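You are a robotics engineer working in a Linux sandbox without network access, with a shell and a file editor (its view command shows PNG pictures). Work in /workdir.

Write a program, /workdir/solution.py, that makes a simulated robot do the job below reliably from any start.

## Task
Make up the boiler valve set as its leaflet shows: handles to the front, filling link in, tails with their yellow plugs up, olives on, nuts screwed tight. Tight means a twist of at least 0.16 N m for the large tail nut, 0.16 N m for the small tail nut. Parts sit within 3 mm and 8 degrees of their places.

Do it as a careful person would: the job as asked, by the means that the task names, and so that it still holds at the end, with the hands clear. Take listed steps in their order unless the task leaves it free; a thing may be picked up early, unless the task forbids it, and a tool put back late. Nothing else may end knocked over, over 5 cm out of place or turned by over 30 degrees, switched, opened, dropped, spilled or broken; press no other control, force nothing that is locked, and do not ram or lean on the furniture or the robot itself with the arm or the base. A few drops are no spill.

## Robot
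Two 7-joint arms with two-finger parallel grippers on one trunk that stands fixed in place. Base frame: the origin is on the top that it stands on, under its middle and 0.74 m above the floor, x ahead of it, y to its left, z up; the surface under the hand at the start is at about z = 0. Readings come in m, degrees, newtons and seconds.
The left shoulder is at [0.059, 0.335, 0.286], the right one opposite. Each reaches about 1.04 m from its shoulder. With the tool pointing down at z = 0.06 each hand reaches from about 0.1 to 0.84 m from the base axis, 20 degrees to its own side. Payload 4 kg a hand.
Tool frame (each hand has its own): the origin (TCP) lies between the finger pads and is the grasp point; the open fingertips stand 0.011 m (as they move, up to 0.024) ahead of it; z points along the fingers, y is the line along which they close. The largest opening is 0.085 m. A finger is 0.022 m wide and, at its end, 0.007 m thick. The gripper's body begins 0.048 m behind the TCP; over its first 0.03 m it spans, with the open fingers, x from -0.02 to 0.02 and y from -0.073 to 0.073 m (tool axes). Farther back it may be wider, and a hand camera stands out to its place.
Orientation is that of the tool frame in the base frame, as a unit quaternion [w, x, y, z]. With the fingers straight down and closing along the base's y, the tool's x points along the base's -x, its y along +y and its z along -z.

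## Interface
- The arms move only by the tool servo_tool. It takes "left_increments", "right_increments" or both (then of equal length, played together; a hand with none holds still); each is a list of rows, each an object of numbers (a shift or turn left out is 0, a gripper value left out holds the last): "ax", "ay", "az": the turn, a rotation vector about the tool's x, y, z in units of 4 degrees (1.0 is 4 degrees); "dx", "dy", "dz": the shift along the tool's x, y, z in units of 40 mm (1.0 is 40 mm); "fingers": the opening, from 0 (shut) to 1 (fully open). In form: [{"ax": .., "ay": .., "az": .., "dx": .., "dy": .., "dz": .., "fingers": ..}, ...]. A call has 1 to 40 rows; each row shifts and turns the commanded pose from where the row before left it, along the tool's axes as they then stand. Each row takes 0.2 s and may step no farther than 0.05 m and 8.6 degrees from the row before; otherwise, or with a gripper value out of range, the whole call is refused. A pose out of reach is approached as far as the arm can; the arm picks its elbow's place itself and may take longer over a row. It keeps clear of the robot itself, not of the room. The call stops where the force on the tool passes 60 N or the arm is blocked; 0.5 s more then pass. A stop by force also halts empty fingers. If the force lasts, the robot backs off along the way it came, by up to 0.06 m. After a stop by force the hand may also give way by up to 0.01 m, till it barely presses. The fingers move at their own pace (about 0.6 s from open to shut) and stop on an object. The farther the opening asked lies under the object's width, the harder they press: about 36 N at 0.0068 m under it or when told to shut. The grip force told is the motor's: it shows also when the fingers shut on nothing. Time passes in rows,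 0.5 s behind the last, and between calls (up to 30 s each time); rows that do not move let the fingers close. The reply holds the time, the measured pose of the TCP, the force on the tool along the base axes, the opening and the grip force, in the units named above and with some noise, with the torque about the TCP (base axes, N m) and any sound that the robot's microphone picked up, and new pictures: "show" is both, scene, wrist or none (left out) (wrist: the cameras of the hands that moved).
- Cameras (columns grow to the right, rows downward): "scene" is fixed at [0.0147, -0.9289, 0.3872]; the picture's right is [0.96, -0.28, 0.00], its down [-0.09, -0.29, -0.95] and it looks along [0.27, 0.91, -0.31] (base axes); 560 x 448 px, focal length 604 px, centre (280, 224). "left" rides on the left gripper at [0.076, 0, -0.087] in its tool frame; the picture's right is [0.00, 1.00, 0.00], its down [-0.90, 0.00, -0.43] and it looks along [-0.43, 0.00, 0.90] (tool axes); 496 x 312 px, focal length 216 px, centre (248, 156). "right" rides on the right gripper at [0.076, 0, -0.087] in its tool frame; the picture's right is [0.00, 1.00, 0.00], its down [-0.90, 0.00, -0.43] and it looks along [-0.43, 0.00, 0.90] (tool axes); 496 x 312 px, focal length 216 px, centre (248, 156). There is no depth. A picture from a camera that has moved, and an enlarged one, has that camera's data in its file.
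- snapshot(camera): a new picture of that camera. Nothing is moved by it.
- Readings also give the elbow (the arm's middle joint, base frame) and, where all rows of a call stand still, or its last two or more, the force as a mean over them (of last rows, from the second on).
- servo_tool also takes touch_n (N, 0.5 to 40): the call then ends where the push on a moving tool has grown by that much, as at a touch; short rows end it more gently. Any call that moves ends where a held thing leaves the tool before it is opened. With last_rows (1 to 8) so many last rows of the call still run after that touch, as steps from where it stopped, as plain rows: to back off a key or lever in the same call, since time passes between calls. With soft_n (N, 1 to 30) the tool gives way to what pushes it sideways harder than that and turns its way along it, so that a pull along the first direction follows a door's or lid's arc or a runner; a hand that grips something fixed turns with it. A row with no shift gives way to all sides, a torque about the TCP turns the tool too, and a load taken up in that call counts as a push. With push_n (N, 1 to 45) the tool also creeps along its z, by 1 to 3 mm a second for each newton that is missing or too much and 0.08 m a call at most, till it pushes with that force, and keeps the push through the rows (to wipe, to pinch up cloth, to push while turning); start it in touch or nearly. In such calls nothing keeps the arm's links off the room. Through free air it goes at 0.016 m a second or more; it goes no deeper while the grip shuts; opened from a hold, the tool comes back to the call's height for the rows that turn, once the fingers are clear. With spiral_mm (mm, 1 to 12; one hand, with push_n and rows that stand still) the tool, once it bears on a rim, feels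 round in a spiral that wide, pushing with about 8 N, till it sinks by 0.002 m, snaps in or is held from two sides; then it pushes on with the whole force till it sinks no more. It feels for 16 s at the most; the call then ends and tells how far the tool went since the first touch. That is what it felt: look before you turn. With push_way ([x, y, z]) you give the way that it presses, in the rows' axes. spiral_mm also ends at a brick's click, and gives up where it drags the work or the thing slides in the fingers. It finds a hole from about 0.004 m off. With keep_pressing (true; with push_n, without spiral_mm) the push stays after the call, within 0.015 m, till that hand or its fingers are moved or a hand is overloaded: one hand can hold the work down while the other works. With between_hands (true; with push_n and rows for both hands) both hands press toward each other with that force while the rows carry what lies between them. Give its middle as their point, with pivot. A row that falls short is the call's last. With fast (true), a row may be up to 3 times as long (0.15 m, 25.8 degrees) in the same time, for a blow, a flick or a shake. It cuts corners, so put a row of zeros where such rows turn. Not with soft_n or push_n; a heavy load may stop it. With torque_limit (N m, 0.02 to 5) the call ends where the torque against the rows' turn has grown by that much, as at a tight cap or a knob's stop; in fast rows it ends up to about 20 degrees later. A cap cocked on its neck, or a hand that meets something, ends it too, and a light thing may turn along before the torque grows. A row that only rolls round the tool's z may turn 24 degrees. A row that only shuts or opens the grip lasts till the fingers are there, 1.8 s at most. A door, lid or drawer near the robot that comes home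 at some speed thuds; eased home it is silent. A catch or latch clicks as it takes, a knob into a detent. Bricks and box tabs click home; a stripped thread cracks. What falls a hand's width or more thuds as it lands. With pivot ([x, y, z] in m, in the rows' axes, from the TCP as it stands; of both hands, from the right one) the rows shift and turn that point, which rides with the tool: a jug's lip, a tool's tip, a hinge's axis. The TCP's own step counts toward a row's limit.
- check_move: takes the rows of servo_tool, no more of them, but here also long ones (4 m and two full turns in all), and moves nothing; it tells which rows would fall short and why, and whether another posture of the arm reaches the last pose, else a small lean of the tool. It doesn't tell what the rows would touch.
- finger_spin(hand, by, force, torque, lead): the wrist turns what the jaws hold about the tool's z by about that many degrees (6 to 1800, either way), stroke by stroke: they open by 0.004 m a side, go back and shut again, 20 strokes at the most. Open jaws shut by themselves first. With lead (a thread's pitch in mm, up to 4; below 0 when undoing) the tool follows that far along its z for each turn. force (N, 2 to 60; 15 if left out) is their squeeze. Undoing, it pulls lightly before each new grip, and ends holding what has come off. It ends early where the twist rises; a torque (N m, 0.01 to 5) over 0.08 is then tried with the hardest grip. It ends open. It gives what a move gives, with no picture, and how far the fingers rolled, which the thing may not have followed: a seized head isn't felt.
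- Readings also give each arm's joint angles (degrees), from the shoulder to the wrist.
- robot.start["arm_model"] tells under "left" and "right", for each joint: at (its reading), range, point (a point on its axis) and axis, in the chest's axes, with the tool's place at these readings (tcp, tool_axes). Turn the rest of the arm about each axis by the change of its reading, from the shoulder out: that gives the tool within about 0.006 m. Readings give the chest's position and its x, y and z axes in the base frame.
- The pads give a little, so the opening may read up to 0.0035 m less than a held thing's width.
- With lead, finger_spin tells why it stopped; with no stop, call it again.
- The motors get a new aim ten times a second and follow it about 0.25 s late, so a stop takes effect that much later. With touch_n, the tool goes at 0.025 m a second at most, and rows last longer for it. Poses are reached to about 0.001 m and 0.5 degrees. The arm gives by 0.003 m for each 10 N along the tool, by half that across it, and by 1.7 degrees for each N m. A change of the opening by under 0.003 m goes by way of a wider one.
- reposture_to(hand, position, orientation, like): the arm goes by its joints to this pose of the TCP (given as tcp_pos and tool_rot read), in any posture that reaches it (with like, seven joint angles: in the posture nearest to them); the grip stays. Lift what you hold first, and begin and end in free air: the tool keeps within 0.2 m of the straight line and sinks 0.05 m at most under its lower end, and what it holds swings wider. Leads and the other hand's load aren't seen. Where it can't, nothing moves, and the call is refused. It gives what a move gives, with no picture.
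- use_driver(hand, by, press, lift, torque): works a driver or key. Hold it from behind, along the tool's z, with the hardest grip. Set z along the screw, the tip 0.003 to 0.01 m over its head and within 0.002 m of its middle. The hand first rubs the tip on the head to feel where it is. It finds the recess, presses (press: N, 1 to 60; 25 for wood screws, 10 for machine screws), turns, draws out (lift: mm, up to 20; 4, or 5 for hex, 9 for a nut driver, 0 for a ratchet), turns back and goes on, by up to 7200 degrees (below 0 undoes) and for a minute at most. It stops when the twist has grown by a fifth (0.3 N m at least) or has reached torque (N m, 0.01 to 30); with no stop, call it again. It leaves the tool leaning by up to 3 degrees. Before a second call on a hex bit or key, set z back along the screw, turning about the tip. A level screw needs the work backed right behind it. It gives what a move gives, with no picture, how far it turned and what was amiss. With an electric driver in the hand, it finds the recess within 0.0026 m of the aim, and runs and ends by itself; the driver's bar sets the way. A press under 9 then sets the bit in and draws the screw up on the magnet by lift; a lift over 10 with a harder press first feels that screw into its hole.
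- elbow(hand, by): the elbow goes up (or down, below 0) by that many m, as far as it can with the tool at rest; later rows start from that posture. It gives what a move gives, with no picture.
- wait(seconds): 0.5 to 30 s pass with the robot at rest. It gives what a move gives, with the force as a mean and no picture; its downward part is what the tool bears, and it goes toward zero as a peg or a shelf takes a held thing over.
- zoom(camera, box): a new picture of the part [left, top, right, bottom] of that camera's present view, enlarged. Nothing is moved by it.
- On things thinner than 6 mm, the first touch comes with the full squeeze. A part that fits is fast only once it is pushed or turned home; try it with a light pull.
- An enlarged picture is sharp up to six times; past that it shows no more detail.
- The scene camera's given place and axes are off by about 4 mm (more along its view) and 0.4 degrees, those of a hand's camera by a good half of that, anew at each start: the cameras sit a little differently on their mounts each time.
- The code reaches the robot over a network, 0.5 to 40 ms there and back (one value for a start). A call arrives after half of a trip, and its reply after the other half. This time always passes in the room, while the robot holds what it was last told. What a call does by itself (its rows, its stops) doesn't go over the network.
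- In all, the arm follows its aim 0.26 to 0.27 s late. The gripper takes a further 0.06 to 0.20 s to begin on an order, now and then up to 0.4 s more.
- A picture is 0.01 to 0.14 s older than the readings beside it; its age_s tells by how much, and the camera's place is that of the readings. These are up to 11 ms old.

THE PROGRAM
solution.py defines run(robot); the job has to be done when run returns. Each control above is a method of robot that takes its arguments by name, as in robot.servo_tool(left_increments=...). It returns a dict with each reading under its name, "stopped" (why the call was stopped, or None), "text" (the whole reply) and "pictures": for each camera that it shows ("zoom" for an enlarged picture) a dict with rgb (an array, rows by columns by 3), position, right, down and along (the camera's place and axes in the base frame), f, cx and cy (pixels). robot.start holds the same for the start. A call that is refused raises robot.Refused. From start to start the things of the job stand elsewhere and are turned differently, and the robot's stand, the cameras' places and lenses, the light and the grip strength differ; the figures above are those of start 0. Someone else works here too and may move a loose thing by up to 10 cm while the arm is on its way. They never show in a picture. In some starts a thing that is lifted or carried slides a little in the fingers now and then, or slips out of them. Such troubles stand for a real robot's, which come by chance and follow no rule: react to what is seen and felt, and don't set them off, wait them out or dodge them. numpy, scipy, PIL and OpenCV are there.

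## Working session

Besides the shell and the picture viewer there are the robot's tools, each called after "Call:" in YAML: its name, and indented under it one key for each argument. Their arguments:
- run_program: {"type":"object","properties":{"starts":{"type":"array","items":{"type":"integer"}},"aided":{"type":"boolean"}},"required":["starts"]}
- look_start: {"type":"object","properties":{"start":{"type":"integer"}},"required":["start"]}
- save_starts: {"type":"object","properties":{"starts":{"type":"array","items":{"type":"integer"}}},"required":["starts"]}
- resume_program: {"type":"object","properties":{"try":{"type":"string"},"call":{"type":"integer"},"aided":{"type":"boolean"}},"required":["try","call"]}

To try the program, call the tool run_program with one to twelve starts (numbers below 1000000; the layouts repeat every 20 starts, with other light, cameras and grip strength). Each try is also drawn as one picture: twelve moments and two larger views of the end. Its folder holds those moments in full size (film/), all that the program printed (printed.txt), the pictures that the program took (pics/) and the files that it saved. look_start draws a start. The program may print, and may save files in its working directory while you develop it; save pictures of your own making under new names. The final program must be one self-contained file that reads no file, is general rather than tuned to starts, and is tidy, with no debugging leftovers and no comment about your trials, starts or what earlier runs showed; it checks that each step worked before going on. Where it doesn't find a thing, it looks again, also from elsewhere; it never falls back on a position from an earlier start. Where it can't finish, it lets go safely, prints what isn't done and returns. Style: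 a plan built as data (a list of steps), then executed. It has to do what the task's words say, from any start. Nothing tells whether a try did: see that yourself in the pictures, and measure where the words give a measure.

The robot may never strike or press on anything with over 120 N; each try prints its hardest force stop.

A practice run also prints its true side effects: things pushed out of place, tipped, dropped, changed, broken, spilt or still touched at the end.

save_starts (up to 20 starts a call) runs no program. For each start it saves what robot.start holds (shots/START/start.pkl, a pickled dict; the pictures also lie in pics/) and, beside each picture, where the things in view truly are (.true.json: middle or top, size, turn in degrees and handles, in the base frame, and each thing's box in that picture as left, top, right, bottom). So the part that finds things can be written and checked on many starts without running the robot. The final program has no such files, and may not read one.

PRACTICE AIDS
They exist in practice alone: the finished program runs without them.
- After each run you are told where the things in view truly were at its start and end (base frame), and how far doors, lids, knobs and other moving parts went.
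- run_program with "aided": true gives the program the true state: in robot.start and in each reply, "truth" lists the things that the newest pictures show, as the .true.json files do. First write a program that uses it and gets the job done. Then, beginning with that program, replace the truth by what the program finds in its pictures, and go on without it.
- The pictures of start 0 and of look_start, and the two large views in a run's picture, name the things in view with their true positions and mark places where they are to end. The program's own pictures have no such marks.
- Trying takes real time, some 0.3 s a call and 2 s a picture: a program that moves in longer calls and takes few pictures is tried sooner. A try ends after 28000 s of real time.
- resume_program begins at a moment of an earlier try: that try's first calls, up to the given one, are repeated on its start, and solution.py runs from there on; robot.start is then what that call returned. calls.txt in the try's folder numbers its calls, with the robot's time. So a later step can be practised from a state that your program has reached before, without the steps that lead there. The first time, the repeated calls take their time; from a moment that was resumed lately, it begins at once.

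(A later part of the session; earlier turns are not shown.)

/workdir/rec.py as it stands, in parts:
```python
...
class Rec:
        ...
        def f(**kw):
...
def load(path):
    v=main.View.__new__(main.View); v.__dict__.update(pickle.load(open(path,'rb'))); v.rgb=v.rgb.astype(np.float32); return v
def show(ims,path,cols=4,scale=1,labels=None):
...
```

```bash
cd /workdir && cat dbg.sh lg.sh sh.py && sed -n '/DROP/,$p' runs/033_start68/dbg.txt | cut -c1-210 | head -70
```

```text
#!/bin/bash
sed -E 's/np.float64\(([-0-9.]{1,5})[0-9e-]*\)/\1/g; s/([0-9]\.[0-9]{2})[0-9]+/\1/g; s/array//g; s/  +/ /g; s/ F\[[^]]*\]//; s/ t[0-9]+ / /; s/(large|small) (red |blue )?(valve|tail|olive|nut) //; s/filling link //; s/([0-9]{2,3})\.[0-9]* ?([],])/\1\2/g; s/\(\[ ?/[/g; s/\]\)/]/g; s/the (left|right) arm did not get through: stopped in row [0-9]+ .(left|right) hand.: //' runs/$1/dbg.txt | cut -c1-${2:-170}
#!/bin/bash
# lg.sh run from to
sed -n "${2},${3}p" runs/$1/log.txt | sed -E "s/ q\[[^]]*\]//; s/'hand': '[a-z]*', //; s/'position'.*'like': \[[^]]*\]//; s/servo_ //; s/; the commanded pose now.*got//; s/stopped in row/STOP/" | cut -c1-${4:-190}
import sys,glob
from exp import *
run,a,b=sys.argv[1],int(sys.argv[2]),int(sys.argv[3]); cols=int(sys.argv[4]) if len(sys.argv)>4 else 3
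fs=[f for f in sorted(glob.glob(f'runs/{run}/v/*.pkl')) if a<=int(f[-9:-5])<=b][:9]
show([load(f).rgb for f in fs],'tmp/a.png',cols,0.8,[f[-9:-4] for f in fs])
DROP 161 small red valve srvpX [254.  98. 238.]
small red valve at place 2: dropped
#161 t229 small red valve trouble w0.1 F[-0.7, -0.3, 0.2] dropped
#167 t235 small red valve seated w43.6 F[-0.7, 0.2, 0.7] 
#182 t250 small red valve strays w84.9 F[0.4, 0.6, 0.3] (array([254.3,  98.5, 237.6]), [(array([178.89, -21.07,  11.22]), 95, 0.59)])
      truth [([194, 22, 17], 96)]
#193 t269 small red valve examined w84.7 F[-1.1, -0.3, -0.1] (array([176.62, -18.28,   7.71]), 99, 0.67)
#199 t284 small red valve rescue w37.3 F[0.4, -0.3, -0.1] (array([176.54, -18.41,  25.36]), 60, 50)
      truth [([194, 22, 17], 96)]
small red valve at place 2: the left arm did not get through: out of reach
#200 t289 small red valve trouble w37.3 F[0.6, -0.2, -0.6] the left arm did not get through: out of reach
#218 t311 small red valve strays w84.9 F[0.3, 0.0, 1.1] (array([254.3,  98.5, 237.6]), [(array([178.55, -21.1 ,  12.69]), 94, 0.58)])
      truth [([194, 22, 17], 96)]
#229 t330 small red valve examined w84.9 F[0.3, -0.8, 0.5] (array([176.39, -17.8 ,   7.19]), 98, 0.66)
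#236 t344 small red valve rescue w36.4 F[0.2, 1.0, 0.0] (array([182.82,  -6.6 ,  26.02]), -120, 2)
      truth [([194, 22, 17], 96)]
small red valve at place 2: something is in the way of the small red valve
#238 t354 small red valve trouble w37.4 F[-0.6, 0.5, 0.2] something is in the way of the small red valve
#256 t376 small red valve strays w84.7 F[-0.7, -0.8, -0.2] (array([254.3,  98.5, 237.6]), [(array([189.72, -23.72,  11.15]), 94, 0.58)])
      truth [([195, 21, 18], 98)]
#267 t392 small red valve examined w84.7 F[-0.8, 0.4, -0.1] (array([189.98, -22.07,  10.22]), 99, 0.65)
#273 t406 small red valve rescue w37.2 F[0.3, 0.1, -0.1] (array([189.62, -23.54,  25.83]), 76, 54)
      truth [([195, 21, 18], 98)]
small red valve at place 2: the left arm did not get through: out of reach
#274 t409 small red valve trouble w37.2 F[-0.1, -0.2, 0.0] the left arm did not get through: out of reach
while letting go: the left arm did not get through: out of reach
while letting go: the left arm did not get through: out of reach
while letting go: the left arm did not get through: out of reach
small red valve at place 2: the left arm did not get through: out of reach
#281 t416 small red valve trouble w37.2 F[0.1, -0.3, -0.8] the left arm did not get through: out of reach
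while letting go: the left arm did not get through: out of reach
while letting go: the left arm did not get through: out of reach
while letting go: the left arm did not get through: out of reach
small red valve at place 2: the left arm did not get through: out of reach
#288 t422 small red valve trouble w37.2 F[0.5, 0.7, 0.1] the left arm did not get through: out of reach
while letting go: the left arm did not get through: out of reach
while letting go: the left arm did not get through: out of reach
while letting go: the left arm did not get through: out of reach
small red valve at place 2: the left arm did not get through: out of reach
#295 t428 small red valve trouble w37.2 F[-0.4, -0.5, 0.5] the left arm did not get through: out of reach
while letting go: the left arm did not get through: out of reach
while letting go: the left arm did not get through: out of reach
while letting go: the left arm did not get through: out of reach
small red valve at place 2: the left arm did not get through: out of reach
#302 t435 small red valve trouble w37.2 F[0.2, 0.0, 0.6] the left arm did not get through: out of reach
while letting go: the left arm did not get through: out of reach
while letting go: the left arm did not get through: out of reach
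while letting go: the left arm did not get through: out of reach
small red valve at place 2: the left arm did not get through: out of reach
#309 t441 small red valve trouble w37.2 F[-0.3, 0.5, -0.1] the left arm did not get through: out of reach
while letting go: the left arm did not get through: out of reach
while letting go: the left arm did not get through: out of reach
while letting go: the left arm did not get through: out of reach
small red valve at place 2: the left arm did not get through: out of reach
#316 t447 small red valve trouble w37.2 F[0.4, -0.1, -0.5] the left arm did not get through: out of reach
while letting go: the left arm did not get through: out of reach
while letting go: the left arm did not get through: out of reach
while letting go: the left arm did not get through: out of reach
small red valve at place 2: the left arm did not get through: out of reach
#323 t454 small red valve trouble w37.2 F[-0.2, -0.2, 0.1] the left arm did not get through: out of reach
while letting go: the left arm did not get through: out of reach
while letting go: the left arm did not get through: out of reach
while letting go: the left arm did not get through: out of reach
small red valve at place 2: the left arm did not get through: out of reach
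#330 t460 small red valve trouble w37.2 F[0.5, -0.6, 0.2] the left arm did not get through: out of reach
while letting go: the left arm did not get through: out of reach
while letting go: the left arm did not get through: out of reach
while letting go: the left arm did not get through: out of reach
small red valve at place 2: the left arm did not get through: out of reach
#337 t466 small red valve trouble w37.2 F[-0.4, 0.0, 0.2] the left arm did not get through: out of reach
```

```bash
cd /workdir && ./lg.sh 033_start68 196 203 260; ./lg.sh 033_start68 234 238 260; ./lg.sh 033_start68 271 278 260; cat runs/033_start68/text.txt | head -5 | cut -c1-700; python3 - <<'EOF'
import pickle
s=pickle.load(open('shots/0/start.pkl','rb'))
import numpy as np
np.set_printoptions(precision=3,suppress=True)
for k,v in s['arm_model']['left'].items(): print(k,np.array(v).tolist())
EOF
```

```text
#196 276.9 l n2  p[500.3, 385.2, 290.0] F[0.1, 0.4, -0.1] T[-0.02, 0.02, -0.01] w84.7 g0.0 J[-2, 9, 8, 102, -4, 54, 12]  
#197 277.7 l n1 {'show': 'wrist'} p[500.3, 385.2, 290.0] F[-0.1, 0.3, 0.2] T[-0.04, -0.01, -0.01] w84.7 g0.1 J[-2, 9, 8, 102, -4, 54, 12]  
#198 278.5 l n1  p[500.3, 385.2, 290.0] F[0.7, -0.6, -0.2] T[0.0, -0.01, 0.01] w84.7 g0.0 J[-2, 9, 8, 102, -4, 54, 12]  
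#199 283.8 l n15  p[157.1, -48.0, 258.9] F[0.4, -0.3, -0.1] T[0.03, 0.0, -0.02] w37.3 g0.0 J[92, 45, 0, 69, 23, 112, -153]  
#200 289.4 l n21 {'touch_n': 6} p[161.3, -44.8, 156.7] F[0.6, -0.2, -0.6] T[-0.03, -0.01, 0.02] w37.3 g0.0 J[94, 52, 4, 75, 19, 98, -155]  
#201 290.5 l n3  p[161.3, -44.8, 156.7] F[-0.2, 1.0, -0.6] T[0.04, -0.01, 0.0] w37.3 g0.1 J[94, 52, 4, 75, 19, 98, -155]  
#202 291.6 l n3  p[146.0, -74.6, 185.5] F[-1.5, -0.6, 0.1] T[0.02, 0.02, -0.02] w37.3 g0.1 J[95, 53, 5, 66, 19, 106, -153]  
#203 292.5 l n2  p[144.4, -75.9, 219.6] F[0.5, -0.2, 0.8] T[0.0, 0.0, 0.01] w37.3 g0.0 J[95, 51, 5, 64, 19, 110, -152]  
#234 339.3 l n1  p[500.3, 384.8, 290.3] F[0.6, 0.5, 0.0] T[0.03, -0.01, -0.05] w84.9 g0.1 J[-2, 10, 8, 101, -5, 55, 12]  
#235 343.3 repost l n0 {} p[183.6, -5.6, 260.8] F[0.7, -0.2, 0.5] T[0.04, 0.02, -0.02] w84.9 g0.1 J[70, 9, 2, 106, -2, 64, 53]  
#236 344.2 l n2  p[183.5, -5.5, 259.1] F[0.2, 1.0, 0.0] T[-0.02, -0.01, -0.03] w36.4 g0.0 J[70, 9, 2, 106, -2, 64, 53]  
#237 352.5 l n20 {'touch_n': 6} p[182.5, -5.5, 65.5] F[0.3, 0.1, 0.0] T[0.01, 0.0, -0.01] w36.4 g0.1 J[69, 29, 0, 123, -4, 27, 55]  
#238 354.5 l n8 {'touch_n': 6} p[183.0, -8.3, 38.9] F[-0.6, 0.5, 0.2] T[0.01, 0.02, 0.03] w37.4 g0.6 J[68, 33, 0, 124, -4, 22, 55] STOP 7 (left hand): the force on the tool changed by as much as was asked 
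#271 400.4 l n1 {'show': 'wrist'} p[500.4, 384.5, 289.6] F[0.6, -1.0, 0.5] T[-0.02, 0.02, 0.0] w84.7 g0.1 J[-2, 10, 8, 102, -4, 54, 12]  
#272 401.3 l n1  p[500.4, 384.5, 289.6] F[-0.6, -0.5, 0.2] T[0.02, 0.01, -0.03] w84.7 g0.1 J[-2, 10, 8, 102, -4, 54, 12]  
#273 405.7 l n15  p[191.8, -38.1, 257.5] F[0.3, 0.1, -0.1] T[-0.03, 0.0, 0.01] w37.2 g0.1 J[88, 49, 8, 63, 17, 116, -152]  
#274 409.1 l n22 {'touch_n': 6} p[190.9, -41.4, 190.0] F[-0.1, -0.2, 0.0] T[0.0, 0.02, 0.01] w37.2 g0.1 J[90, 54, 12, 67, 13, 108, -153]  
#275 410.2 l n3  p[190.9, -41.4, 190.3] F[-0.8, 0.0, -0.2] T[0.03, 0.02, 0.01] w37.2 g0.1 J[90, 54, 12, 67, 13, 108, -153]  
#276 411.4 l n4  p[186.5, -60.0, 205.3] F[-0.5, -0.4, -0.4] T[0.02, -0.05, 0.0] w37.2 g0.0 J[90, 55, 13, 60, 13, 113, -152]  
#277 412.5 l n3  p[186.3, -60.1, 205.1] F[-0.2, -0.7, 0.4] T[0.01, -0.01, -0.03] w37.2 g0.1 J[90, 55, 13, 60, 13, 113, -152]  
#278 413.2 l n3  p[185.9, -61.3, 206.3] F[1.0, -0.1, 0.4] T[-0.03, 0.02, 0.0] w37.2 g0.1 J[90, 55, 13, 60, 13, 113, -152]  
#200 time_s: 289.4
left_tcp_pos: [0.1613, -0.0448, 0.1567]
left_tool_rot: [-0.214, 0.782, 0.454, 0.368]
left_force: [0.6, -0.2, -0.6]
left_ft_torque: [-0.03, -0.01, 0.02]
at [-9.19, 20.75, 34.15, 76.79, -11.5, 85.88, -137.59]
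range [[-175.0, 175.0], [-126.0, 126.0], [-175.0, 175.0], [2.0, 145.0], [-175.0, 175.0], [-117.0, 117.0], [-175.0, 175.0]]
point [[0.06, 0.33, -0.1283], [0.0591, 0.3353, 0.0], [0.1317, 0.3535, 0.1968], [0.2094, 0.3607, 0.3922], [0.3671, 0.4963, 0.376], [0.4452, 0.5674, 0.3684], [0.4453, 0.5673, 0.2009]]
axis [[0.0, 0.0, -1.0], [-0.1597, 0.9872, 0.0], [0.3497, 0.0566, 0.9351], [-0.6503, 0.7332, 0.1988], [0.7364, 0.6727, -0.0718], [-0.6744, 0.7383, 0.0], [0.0, 0.0001, -1.0]]
slides [False, False, False, False, False, False, False]
tcp [0.4453, 0.5673, 0.0589]
tool_axes [[-1.0, -0.0001, 0.0], [-0.0001, 1.0, 0.0001], [0.0, 0.0001, -1.0]]
```

```bash
cd /workdir && cat > d2.sh <<'EOF'
#!/bin/bash
# d2.sh run from to [w]: compact debug lines between call numbers
./dbg.sh $1 400 | awk -v a=$2 -v b=$3 '/^#/{n=substr($1,2)+0} /^DROP/{n=$2+0} n>=a&&n<=b' | grep -v "at place [0-9]:" | grep -v -E "^#[0-9]+ (carry|slide|hover|lower) " | sed -E 's/^ +truth/ T/; s/\. ([0-9-])/ \1/g; s/([0-9])\.[0-9]+ /\1 /g; s/ w[0-9]+ \(\[[^]]*\], \[/ [/' | awk '{if($1=="T"){if($0!=last)printf " %s",$0; last=$0} else printf "\n%s",$0}' | cut -c1-${4:-200}
EOF
chmod +x d2.sh; ./d2.sh 033_start64 155 360; echo; ./d2.sh 033_start64 408 600
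```

```text
DROP 155 sbvoL [438 274 204]
#155 trouble w0 dropped
#173 trouble w84 the small blue valve is not to be seen standing on its board
#187 strays []  T [[501, 245, 27], 119)]
#214 strays []
#229 strays [([532, 219, 8.21], 119, 0.65)]
#244 examined w84 ([533, 220, 8.97], 119, 0.73)
#249 rescue w46 ([491, 242, 51], 152, 0)
#253 gripped w34 err[-33 33 66] yaw-166 tilt119
#259 set down w34 (-118, -90, [-0.66, -0.56, 10])
#278 strays [([562, 430, 19], 88, 0.54)]  T [[553, 386, 15], 90)]
#293 examined w85 ([562, 430, 18], 89, 0.66)
#296 rescue w37 ([562, 429, 33], -91, 44)
#303 gripped w19 err[ -9 -54 22] yaw-3 tilt90
#309 sag w19 (-4.5, 2.0, 0.52) err[ 1 1 -2.9] yaw45 tilt1  T [[559, 392, 65], 1)]
#311 set down w19 (-40, -122, [1.15, 0.53, 1.92])
#330 strays [([562, 382, 88], 3, 0.61)]  T [[557, 388, 44], 0)]
#345 examined w85 ([562, 382, 87], 0, 0.65)
#348 confirm w42 ([562, 382, 87], ([0.56, 0.38, 0.09], 135.7))
#355 gripped w23 err[ 0 -0 0. ] yaw44 tilt0


DROP 408 flpX [273 246 190]
#408 trouble w0 dropped
#421 confirm w39 ([300, 223, 42], None)  T [[287, 226, 23], 62)]
#430 confirm w39 ([300, 223, 42], None)
#430 trouble w39 the filling link is not to be seen standing on its board
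#451 strays [([299, 224, 36], 0, 0.23)]
#466 examined w85 
#495 strays []
#510 strays []
#521 strays []
#536 strays [([300, 224, 36], 0, 0.24)]
#551 examined w85 
#566 strays []
#577 strays []
#592 strays []
```

```bash
cd /workdir && ./d2.sh 033_start64 1016 1330
```

```text
DROP 1016 ltoL [ 366 -311 264]
#1016 trouble w0 dropped
#1028 confirm w41 ([491, -162, 97], None)  T [[336, 129, 135], 0), [334, -313, 35], 72)]
#1031 confirm w41 ([488, -190, 97], None)
#1036 confirm w41 ([367, -80, 97], None)
#1041 confirm w41 ([230, -217, 97], None)
#1052 confirm w42 ([491, -162, 97], None)
#1055 confirm w42 ([488, -190, 97], None)
#1060 confirm w42 ([367, -80, 97], None)
#1065 confirm w42 ([229, -217, 97], None)
#1065 trouble w42 the large tail is not to be seen standing on its board
#1081 strays [([291, -311, 49], 72, 0.6)]
#1096 examined w85 ([291, -312, 50], 72, 0.63)
#1103 rescue w35 ([315, -312, 59], -1, -6)
#1111 gripped w21 err[42 -1 10] yaw-91 tilt72
#1116 set down w21 (-78, 90, [-1.89, -0.29, 1.04])
#1135 strays [([575, -441, 10], 89, 0.61)]  T [[336, 129, 135], 0), [575, -395, 11], 90)]
#1150 examined w85 ([576, -441, 10], 89, 0.63)
#1151 rescue w35 ([576, -425, 26], 90, 44)
#1153 trouble w35 something is in the way of the large tail
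#1171 strays [([575, -441, 11], 89, 0.62)]
#1186 examined w85 ([575, -441, 10], 89, 0.6)
#1187 rescue w35 ([576, -414, 27], -91, 4)
#1192 gripped w21 err[ 1 46 11] yaw-1 tilt90
#1197 set down w21 (93, -90, [0.39, 2.78, -0.63])
#1216 strays [([578, -438, 10], 90, 0.63)]  T [[336, 129, 135], 0), [577, -392, 11], 90)]
#1231 examined w85 ([578, -438, 10], 89, 0.6)
#1232 rescue w35 ([578, -412, 27], -90, 2)
#1237 gripped w21 err[-0 46 11] yaw0 tilt90
#1242 set down w21 (91, -90, [-1.15, 0.48, -0.18])
#1261 strays [([576, -440, 10], 89, 0.63)]  T [[336, 129, 135], 0), [576, -394, 11], 90)]
#1276 examined w85 ([576, -440, 11], 89, 0.59)
#1277 rescue w35 ([576, -413, 27], -90, 4)
#1281 gripped w21 err[-0 46 10] yaw0 tilt90
#1286 set down w21 (93, -90, [0.51, -0.55, 0.19])
#1305 strays [([578, -441, 10], 89, 0.64)]  T [[336, 129, 135], 0), [578, -395, 11], 90)]
#1320 examined w85 ([578, -441, 10], 89, 0.61)
#1321 rescue w35 ([578, -414, 27], -90, 4)
#1328 gripped w21 err[ 0 46 11] yaw0 tilt90
```

```bash
cd /workdir && ./lg.sh 033_start64 1151 1153 230; ./d2.sh 033_start70 653 860; ./d2.sh 033_start74 513 800;
```

```text
#1151 1886.1 r n14  p[576.3, -452.0, 259.5] F[-0.1, 0.5, 0.8] T[0.01, -0.02, 0.0] w35.7 g0.0 J[-38, 49, -10, 57, -30, 98, 122]  
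#1152 1894.8 r n21 {'touch_n': 6} p[576.5, -453.4, 54.8] F[0.3, 0.7, -0.1] T[0.0, -0.05, -0.04] w35.7 g0.3 J[-37, 63, -8, 66, -29, 78, 135]  
#1153 1896.3 r n8 {'touch_n': 6} p[576.8, -445.9, 47.2] F[0.4, -0.6, 0.2] T[0.0, 0.01, -0.01] w35.7 g0.0 J[-37, 64, -9, 67, -30, 76, 136] STOP 5 (right hand): the force on the tool changed by as much as was asked 

DROP 653 stoL [ 340 -319 213]
#653 trouble w0 dropped
#666 confirm w34 ([275, -375, 97], None)  T [[285, -52, 135], 0), [404, -318, 18], 105)]
#677 confirm w34 ([208, -428, 97], None)
#682 confirm w34 ([281, -175, 97], None)
#682 trouble w34 the small tail is not to be seen standing on its board
#698 strays [([447, -317, 6.89], 105, 0.56)]
#713 examined w85 ([447, -317, 7.33], 105, 0.72)
#716 rescue w26 ([396, -318, 37], 1, 8)
#723 gripped w14 err[-43 -1 29] yaw-89 tilt105
#728 set down w14 (113, -90, [0.74, -1.39, 4.06])
#745 strays [([529, -503, 7.43], 90, 0.73)]  T [[285, -52, 135], 0), [530, -458, 7], 90)]
#760 examined w85 ([529, -503, 8. ], 90, 0.72)
#761 rescue w27 ([529, -486, 27], 90, 38)
#762 trouble w27 something is in the way of the small tail
#780 strays [([529, -503, 7.06], 90, 0.71)]
#795 examined w85 ([529, -503, 7.86], 90, 0.71)
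#796 rescue w27 ([529, -475, 26], -90, 6)
#805 gripped w14 err[-0 45 7.1] yaw180 tilt90
#810 set down w14 (96, -90, [0.36, 0.71, 0.27])
#829 strays [([528, -500, 8. ], 90, 0.71)]  T [[285, -52, 135], 0), [529, -454, 7], 90)]
#844 examined w85 ([528, -500, 7.91], 90, 0.7)
#845 rescue w27 ([528, -473, 26], -90, 4)
#852 gripped w14 err[ 0 46 7.1] yaw179 tilt90
#857 set down w14 (94, -90, [0.98, 1.43, 0.24])

DROP 513 flpX [307 -75 193]
#513 trouble w0 dropped
#530 strays [([270, -143, 26], 85, 0.24)]  T [[270, -132, 15], 75)]
#545 examined w85 ([269, -144, 17], 85, 0.3)
#552 rescue w85 ([267, -124, 22], -83, -6)
#554 trouble w85 something is in the way of the filling link
#562 seated w40 
#577 strays [([270, -143, 26], 85, 0.24)]
#592 examined w85 ([269, -144, 17], 85, 0.3)
#599 rescue w85 ([267, -124, 22], -83, -6)
#601 trouble w85 something is in the way of the filling link
#609 seated w39 
#624 strays [([269, -143, 26], 85, 0.24)]
#639 examined w85 ([270, -144, 17], 85, 0.29)
#646 rescue w85 ([267, -124, 22], -83, -6)
#648 trouble w85 something is in the way of the filling link
#656 seated w39 
#671 strays [([270, -143, 26], 85, 0.24)]
#686 examined w85 ([270, -144, 17], 85, 0.29)
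#693 rescue w85 ([268, -128, 23], -83, 12)
#694 trouble w85 something is in the way of the filling link
#707 seated w40 
#722 strays [([269, -145, 26], 85, 0.25)]
#735 examined w85 ([269, -144, 17], 85, 0.31)
#742 rescue w85 ([266, -119, 24], -83, -16)
#743 trouble w85 something is in the way of the filling link
#751 seated w39 
#766 strays [([269, -145, 26], 85, 0.26)]
#779 examined w85 ([269, -144, 17], 85, 0.3)
#786 rescue w85 ([266, -119, 24], -82, -16)
#787 trouble w85 something is in the way of the filling link
#795 seated w39 
```

```bash
cd /workdir && ./lg.sh 033_start70 761 763 230; ls runs/033_start70/ runs/033_start70/film | head -40; python3 sh.py 033_start70 730 760
```

```text
#761 1068.8 r n14  p[528.5, -511.8, 260.7] F[0.0, 0.5, 0.3] T[0.01, 0.01, 0.02] w27.1 g0.1 J[-40, 44, -3, 61, -28, 99, 129]  
#762 1077.7 r n21 {'touch_n': 6} p[530.2, -511.7, 63.8] F[0.0, 2.7, 1.0] T[0.05, -0.02, -0.03] w27.1 g0.1 J[-40, 58, -3, 72, -27, 77, 141] STOP 21 (right hand): the force on the tool changed by as much as was asked 
#763 1078.8 r n3  p[530.1, -511.8, 63.9] F[-0.2, 3.0, 1.2] T[0.09, 0.0, -0.05] w27.1 g0.1 J[-40, 58, -3, 72, -27, 77, 141]  
runs/033_start70/:
calls.txt
dbg.txt
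film
film.png
log.txt
pics
printed.txt
solution.py
v

runs/033_start70/film:
00_0s.png
01_57s.png
02_110s.png
03_190s.png
04_294s.png
05_458s.png
06_706s.png
07_871s.png
08_1092s.png
09_1418s.png
10_1743s.png
11_2144s.png
```

View /workdir/runs/033_start70/film.png

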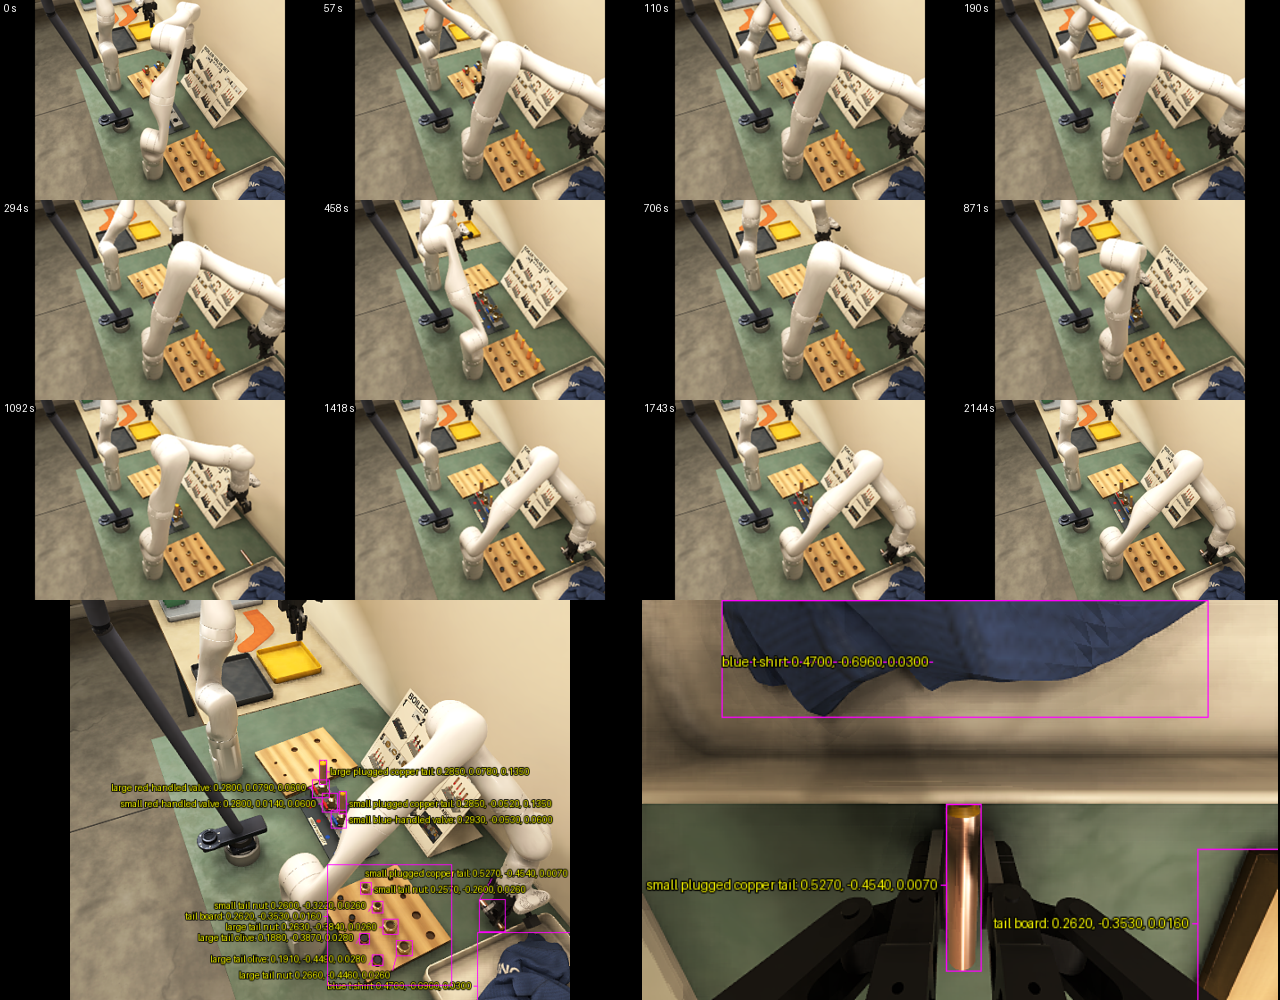

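```bash
cd /workdir && ./d2.sh 033_start66 158 330; echo; ./d2.sh 033_start66 1213 1520; echo;  ./d2.sh 033_start75 160 330
```

```text
DROP 158 lbvoX [395 69 256]
#158 trouble w0 dropped
#172 confirm w46 ([378, 126, 92], None)  T [[420, 68, 28], 55)]
#178 trouble w85 the large blue valve is not to be seen standing on its board
#194 strays [([451, 67, 59], 55, 0.72)]
#209 examined w85 ([451, 67, 59], 55, 0.74)
#216 rescue w40 ([449, 67, 69], -180, 24)
#221 gripped w25 err[-39 0 21] yaw-90 tilt54
#227 sag w25 (-18, 1.0, 0.66) err[ 8 1 10] yaw-80 tilt17  T [[619, 238, 71], 17)]
#229 set down w0 (-13, -170, [-0.85, -0.03, 22])
#248 strays []  T [[703, 223, 17], 90)]
#263 strays []
#292 strays []
#307 strays []
#318 strays []


DROP 1213 snpL [ 355 -403 171]
#1213 trouble w0 dropped
#1228 confirm w44 ([354, -402, 35], ([0.35, -0 , 0.04], 30.0))  T [[335, -87, 111], 0), [354, -402, 26], 0)]
#1238 gripped w23 err[-0 0 0.5] yaw-90 tilt0
DROP 1247 snoL [ 354 -402 264]
#1247 trouble w0 dropped
#1259 confirm w43 ([280, -463, 35], None)  T [[335, -87, 111], 0), [355, -407, 26], 180)]
#1262 confirm w43 ([280, -523, 35], None)
#1265 confirm w43 ([355, -407, 35], None)
#1268 confirm w43 ([282, -398, 35], None)
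#1273 confirm w43 ([430, -519, 35], None)
#1278 confirm w43 ([282, -338, 35], None)
#1283 confirm w43 ([354, -525, 35], None)
#1294 confirm w44 ([280, -463, 35], None)
#1297 confirm w44 ([281, -523, 35], None)
#1300 confirm w44 ([355, -407, 35], None)
#1303 confirm w44 ([282, -398, 35], None)
#1308 confirm w44 ([430, -519, 35], None)
#1311 confirm w44 ([354, -525, 35], None)
#1316 confirm w44 ([283, -341, 35], None)
#1316 trouble w44 the small nut is not to be seen standing on its board
#1332 strays [([280, -464, 35], 0, 0.66), ([354, -407, 17], 180, 0.61), ([354, -525, 17], 180, 0.6), ([246, -318, 0. ], 180, 0.38)]
#1347 examined w84 
#1362 examined w84 ([355, -407, 17], 180, 0.64)
#1369 rescue w37 ([363, -411, 44], -28, -28)
#1373 gripped w23 err[-0 0 19] yaw-147 tilt180
#1378 set down w23 (152, 2, [2.13, -0.62, 35])
#1395 strays [([463, -575, 17], 180, 0.59), ([601, -482, 11], 90, 0.5)]  T [[335, -87, 111], 0), [611, -480, 12], 90)]
#1410 examined w85 
#1425 examined w85 ([602, -482, 11], 90, 0.58)
#1428 rescue w38 ([602, -482, 29], -162, -28)
#1433 trouble w0 the fingers did not close on the small nut
#1452 strays [([463, -575, 17], 180, 0.61), ([550, -515, 28], 90, 0.39)]  T [[335, -87, 111], 0), [669, -521, 12], 90)]
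#1467 examined w85 
#1482 examined w85 
#1497 strays [([384, -525, 35], 0, 0.66)]
#1512 examined w85 
Traceback (most recent call last):
 File "/workdir/stress.py", line 59, in run
 try: main.run(robot)
 ~~~~~~~~^^^^^^^
 File "/workdir/main.py", line 1640, in run
 if step in left_to_do and job.carry_out(step, thorough):
 ~~~~~~~~~~~~~^^^^^^^^^^^^^^^^
 File "/workdir/stress.py", line 49, in carry_out
 ok=out(self,step,thorough); passes[step]=passes.get(step,0)+1
 File "/workdir/main.py", line 1611, in carry_out
 self.attempt(arm, step, thorough)
 ~~~~~~~~~~~~^^^^^^^^^^^^^^^^^^^^^
 File "/workdir/main.py", line 1594, in attempt
 self.pick(arm, part, *self.find(arm, part, thorough))
 ~~~~~~~~~^^^^^^^^^^^^^^^^^^^^^
 File "/workdir/main.py", line 1179, in find
 for seen, examined in self.likely(arm, part, thorough):
 ~~~~~~~~~~~^^^^^^^^^^^^^^^^^^^^^
 File "/workdir/main.py", line 1231, in <genexpr>
 return ((seen, True) for point in points for seen in self.strays(arm, part, point))
 ~~~~~~~~~~~^^^^^^^^^^^^^^^^^^
 File "/workdir/main.py", line 1281, in strays
 self.debug("examined", arm, part, None, seen and (seen.top * 1000, round(seen.tilt), round(seen.score, 2)))
 ~~~~~~~~~~^^^^^^^^^^^^^^^^^^^^^^^^^^^^^^^^^^^^^^^^^^^^^^^^^^^^^^^^^^^^^^^^^^^^^^^^^^^^^^^^^^^^^^^^^^^^^^^^^
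 File "/workdir/stress.py", line 23, in debug
 if robot.n>LIMIT: raise Enough()
 ^^^^^^^^^^^^^^
stress.Enough


DROP 160 sbvpX [310 -69 233]
#160 trouble w0 dropped
#166 seated w43 
#181 strays []  T [[270, -69, 32], 83)]
#197 trouble w84 the small blue valve is not to be seen standing on its board
#213 strays []
#242 strays []
#257 strays []
#268 strays []
#283 strays []
#296 strays []
#307 strays []
#322 strays []
```

```bash
cd /workdir && ./d2.sh 033_start67 762 960; echo; ./d2.sh 033_start65 919 1100
```

```text
DROP 762 stpX [304 24 245]
#762 trouble w0 dropped
#768 seated w34 
#781 strays [([204, 23, 4.51], 94, 0.5)]  T [[335, -4, 135], 0), [251, 22, 13], 98)]
#796 examined w85 ([204, 23, 4.49], 95, 0.52)
#802 rescue w27 ([219, 23, 25], -1, 48)
#803 trouble w27 the right arm did not get through: out of reach
#819 strays []
#830 confirm w34 ([270, -583, 97], None)
#835 confirm w34 ([314, -148, 97], None)
#846 confirm w34 ([270, -582, 97], None)
#851 confirm w34 ([242, -200, 97], None)
#854 confirm w34 ([314, -148, 97], None)
#857 confirm w34 ([256, -86, 97], None)
#857 trouble w34 the small tail is not to be seen standing on its board
#875 strays []
#886 confirm w35 ([270, -583, 97], None)
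#891 confirm w35 ([314, -148, 97], None)
#894 confirm w35 ([241, -200, 97], None)
#905 confirm w34 ([270, -584, 97], None)
#920 strays []
#935 strays [([541, -136, 43], 90, 0.51)]
#950 examined w85 


DROP 919 lopL [220 -70 165]
#919 trouble w0 dropped
#932 strays [([250, -90, 7. ], 0, 0.7), ([294, 79, 7. ], 0, 0.48), ([267, -52, 20], 90, 0.46), ([293, -119, 7. ], 0, 0.38)]  T [[335, -119, 107], 0), [250, -89, 4], 0)]
#947 examined w85 ([249, -88, 7. ], 0, 0.86)
#948 trouble w45 the force on the tool passed its limit at 64 N (the readings are from after the stop); the commanded pose is now the measured one
#962 strays [([251, -88, 7. ], 0, 0.68), ([294, 79, 7. ], 0, 0.47), ([267, -58, 20], 90, 0.45), ([267, 0.73, 20], 90, 0.43)]
#977 examined w85 ([249, -89, 7. ], 0, 0.84)
#978 trouble w45 the force on the tool passed its limit at 69 N (the readings are from after the stop); the commanded pose is now the measured one
#992 strays [([250, -88, 7. ], 0, 0.71), ([294, 79, 7. ], 0, 0.48), ([267, -50, 20], 90, 0.46), ([268, 5.26, 20], 90, 0.46), ([268, -34, 20], 90, 0.44), ([267, -18, 20], 90, 0.42)]
#1007 examined w84 ([250, -88, 7. ], 0, 0.87)
#1008 trouble w45 the force on the tool passed its limit at 67 N (the readings are from after the stop); the commanded pose is now the measured one
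#1022 strays [([250, -88, 7. ], 0, 0.69), ([268, 5.86, 20], 90, 0.48), ([266, -55, 20], 90, 0.47), ([293, 79, 7. ], 0, 0.47)]
#1037 examined w84 ([250, -88, 7. ], 0, 0.85)
#1038 trouble w45 the force on the tool passed its limit at 65 N (the readings are from after the stop); the commanded pose is now the measured one
#1052 strays [([250, -88, 7. ], 0, 0.67), ([268, 12, 20], 90, 0.51), ([293, 79, 7. ], 0, 0.48), ([266, -56, 20], 90, 0.47), ([266, -23, 20], 90, 0.43)]
#1067 examined w85 ([249, -89, 7. ], 0, 0.87)
#1068 trouble w45 the force on the tool passed its limit at 69 N (the readings are from after the stop); the commanded pose is now the measured one
#1082 strays [([250, -90, 7. ], 0, 0.75), ([294, 79, 7. ], 0, 0.47), ([266, -52, 20], 90, 0.45), ([268, -38, 20], 90, 0.43), ([267, -0.08, 20], 90, 0.43), ([293, -119, 7. ], 0, 0.38)]
#1097 examined w85 ([249, -88, 7. ], 0, 0.87)
#1098 trouble w45 the force on the tool passed its limit at 67 N (the readings are from after the stop); the commanded pose is now the measured one
```

```bash
cd /workdir && ./lg.sh 033_start65 946 949 250; ./lg.sh 033_start67 801 804 250; ./lg.sh 033_start66 1426 1434 200; python3 - <<'EOF'
import glob
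from exp import *
ims=[];lab=[]
for run,a,b in(('75',170,181),('67',808,819),('66',236,248)):
    fs=[f for f in sorted(glob.glob(f'runs/033_start{run}/v/*.pkl')) if a<=int(f[-9:-5])<=b][-3:]
    ims+=[load(f).rgb for f in fs]; lab+=[run+' '+f[-9:-4] for f in fs]
show(ims,'tmp/a.png',3,0.85,lab)
EOF
```

```text
#946 1262.7 r n1  p[219.4, -230.8, 289.9] F[0.6, -0.5, 0.5] T[0.02, 0.02, 0.03] w85.0 g0.1 J[46, -25, -2, 129, 11, 66, -51]  
#947 zoom {'camera': 'right', 'box': [130, 101, 213, 153]}
#948 1272.1 r n29  p[283.0, -98.7, 93.2] F[0.2, -0.2, 1.3] T[-0.03, 0.01, 0.02] w45.2 g0.0 J[76, 23, 34, 132, -21, 26, 123] STOP 29 (right hand): the force on the tool passed its limit at 64 N (the readings are from after the stop); the commanded pos
#949 1273.2 r n3  p[281.9, -98.0, 94.3] F[-0.8, 0.4, 3.1] T[-0.11, -0.17, 0.01] w45.2 g0.0 J[74, 23, 33, 131, -22, 27, 125]  {'stops so far': '1, the hardest at 64 N'}
#801 1141.9 r n1  p[499.9, -363.9, 289.9] F[-0.5, 0.1, -0.9] T[0.01, -0.01, 0.02] w85.1 g0.1 J[4, 9, 11, 102, -4, 54, 8]  
#802 1145.8 r n14  p[202.6, 14.5, 259.5] F[-0.2, -0.1, 0.2] T[0.01, 0.01, 0.0] w27.2 g0.1 J[64, 28, -54, 114, 60, 90, -146]  
#803 1148.4 r n21 {'touch_n': 6} p[201.5, 13.4, 239.3] F[0.0, 0.0, 0.3] T[-0.01, 0.02, 0.0] w27.2 g0.1 J[56, 46, -77, 115, 68, 108, -159]  
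#804 1149.5 r n3  p[201.6, 13.4, 239.4] F[0.0, -0.2, -0.3] T[0.02, -0.01, 0.0] w27.2 g0.1 J[56, 46, -77, 115, 68, 108, -159]  
#1426 1811.2 r n1  p[499.6, -620.3, 290.6] F[0.3, -0.4, -0.4] T[-0.03, 0.0, -0.03] w85.0 g0.2 J[-29, 22, 15, 84, -18, 64, 49]  
#1427 1820.5 repost r n0 {} p[585.0, -487.9, 260.1] F[0.3, 0.2, 0.2] T[-0.02, 0.02, -0.01] w85.0 g0.0 J[-34, 22, -9, 95, -23, 45, -121]  
#1428 1822.0 r n2  p[584.8, -488.1, 260.0] F[-0.2, -0.3, 1.1] T[0.03, 0.02, 0.04] w38.2 g0.1 J[-34, 22, -8, 95, -23, 45, -122]  
#1429 1830.3 r n20 {'touch_n': 6} p[584.5, -488.3, 64.4] F[0.1, -0.9, 0.5] T[-0.01, 0.01, -0.03] w38.2 g0.1 J[-41, 42, -19, 108, -30, 13, -105]  
#1430 1832.4 r n8 {'touch_n': 6} p[602.9, -482.5, 29.6] F[0.0, 0.4, -0.5] T[-0.03, -0.02, -0.01] w38.2 g0.0 J[-39, 48, -20, 106, -31, 10, -104]  
#1431 1833.3 r n2  p[602.0, -482.3, 29.6] F[0.9, -0.1, -0.4] T[0.0, 0.0, 0.0] w38.2 g0.0 J[-39, 48, -20, 106, -31, 9, -104]  
#1432 1834.1 r n1  p[602.9, -482.4, 28.6] F[1.3, 0.7, 0.0] T[-0.05, -0.01, -0.05] w38.2 g0.1 J[-40, 48, -21, 106, -31, 9, -104]  
#1433 1835.2 r n1  p[602.8, -482.4, 28.5] F[0.7, 0.1, -0.5] T[-0.03, 0.03, 0.02] w0.1 g20.5 J[-40, 48, -21, 106, -31, 9, -104]  
#1434 1836.3 r n3  p[602.8, -482.4, 28.6] F[0.5, 0.3, 0.8] T[0.01, 0.02, -0.02] w0.1 g20.6 J[-40, 48, -21, 106, -31, 9, -104]  
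```

View /workdir/tmp/a.png

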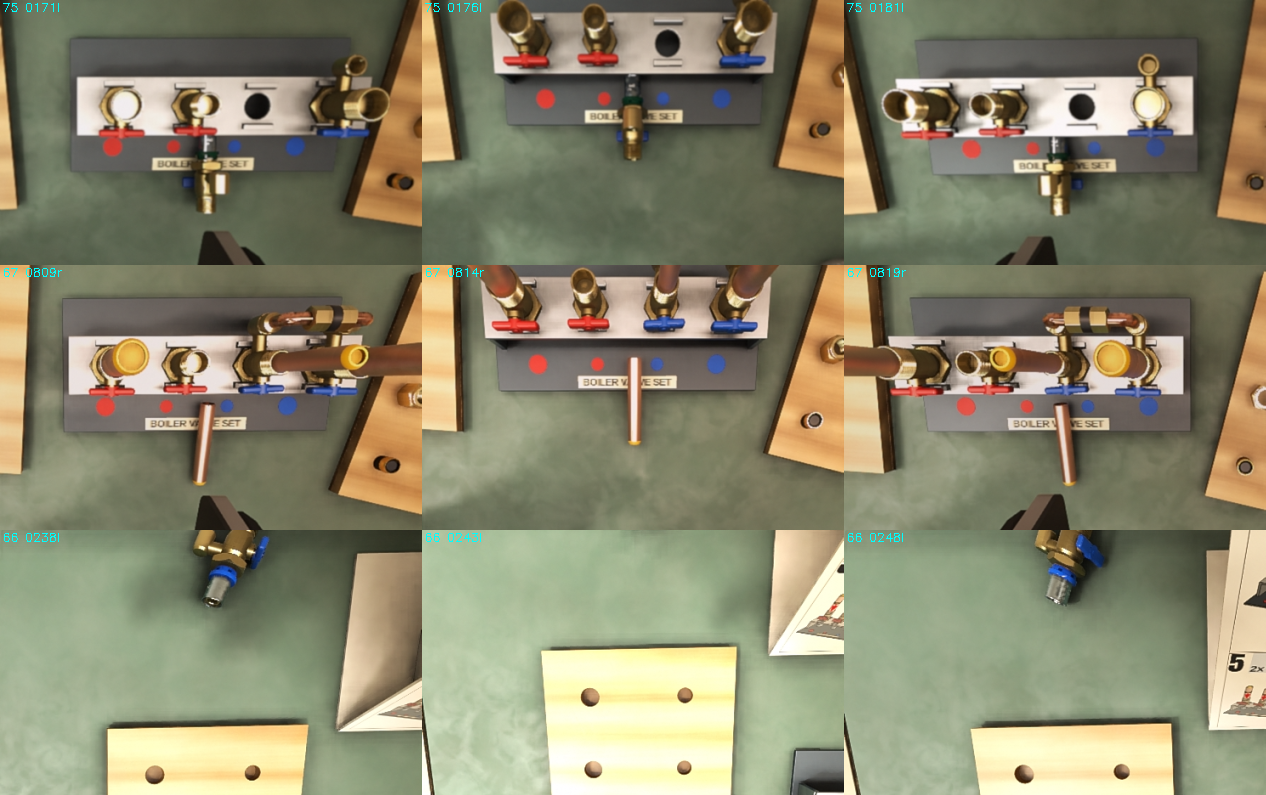

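```bash
cd /workdir && ./d2.sh 033_start71 392 560; ./d2.sh 033_start73 282 440; python3 - <<'EOF'
import glob
from exp import *
ims=[];lab=[]
for run,a,b in(('64',452,466),('71',392,440),('73',282,320),('74',531,545)):
    fs=[f for f in sorted(glob.glob(f'runs/033_start{run}/v/*.pkl')) if a<=int(f[-9:-5])<=b][-3:-1]
    ims+=[load(f).rgb for f in fs]; lab+=[run+' '+f[-9:-4] for f in fs]
show(ims,'tmp/a.png',4,0.62,lab)
EOF
```

```text
DROP 392 floX [230 246 212]
#392 trouble w0 dropped
#408 trouble w84 the filling link is not to be seen standing on its board
#423 strays [([203, 227, 17], 85, 0.29)]  T [[213, 217, 11], 95)]
#434 examined w85 ([203, 226, 9 ], 85, 0.35)
#441 rescue w85 ([214, 214, 16], -46, -16)
#443 trouble w85 something is in the way of the filling link
#457 strays [([203, 227, 17], 85, 0.29)]
#468 examined w85 ([203, 226, 9 ], 85, 0.36)
#475 rescue w85 ([214, 214, 16], -45, -16)
#477 trouble w85 something is in the way of the filling link
#491 strays [([203, 227, 17], 85, 0.29)]
#502 examined w85 ([203, 226, 9 ], 85, 0.36)
#509 rescue w85 ([214, 214, 16], -45, -16)
#511 trouble w85 something is in the way of the filling link
#525 strays [([203, 227, 17], 85, 0.28)]
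#536 examined w85 ([203, 226, 9 ], 85, 0.34)
#543 rescue w85 ([214, 214, 16], -46, -16)
#545 trouble w85 something is in the way of the filling link
#559 strays [([203, 227, 17], 85, 0.3)]

DROP 282 floX [270 229 212]
#282 trouble w0 dropped
#298 trouble w85 the filling link is not to be seen standing on its board
#317 strays [([255, 141, 17], 85, 0.32)]  T [[250, 128, 12], 91)]
#332 examined w85 ([255, 141, 9 ], 85, 0.32)
#339 rescue w85 ([247, 122, 17], -112, 54)
#341 trouble w85 something is in the way of the filling link
#359 strays [([255, 141, 17], 85, 0.32)]
#374 examined w85 ([255, 141, 9 ], 85, 0.33)
#381 rescue w85 ([247, 122, 17], -112, 54)
#383 trouble w85 something is in the way of the filling link
#401 strays [([255, 141, 17], 85, 0.31)]
#416 examined w85 ([255, 141, 9 ], 85, 0.33)
#423 rescue w85 ([247, 122, 14], 66, -6)
#425 trouble w85 something is in the way of the filling link
```

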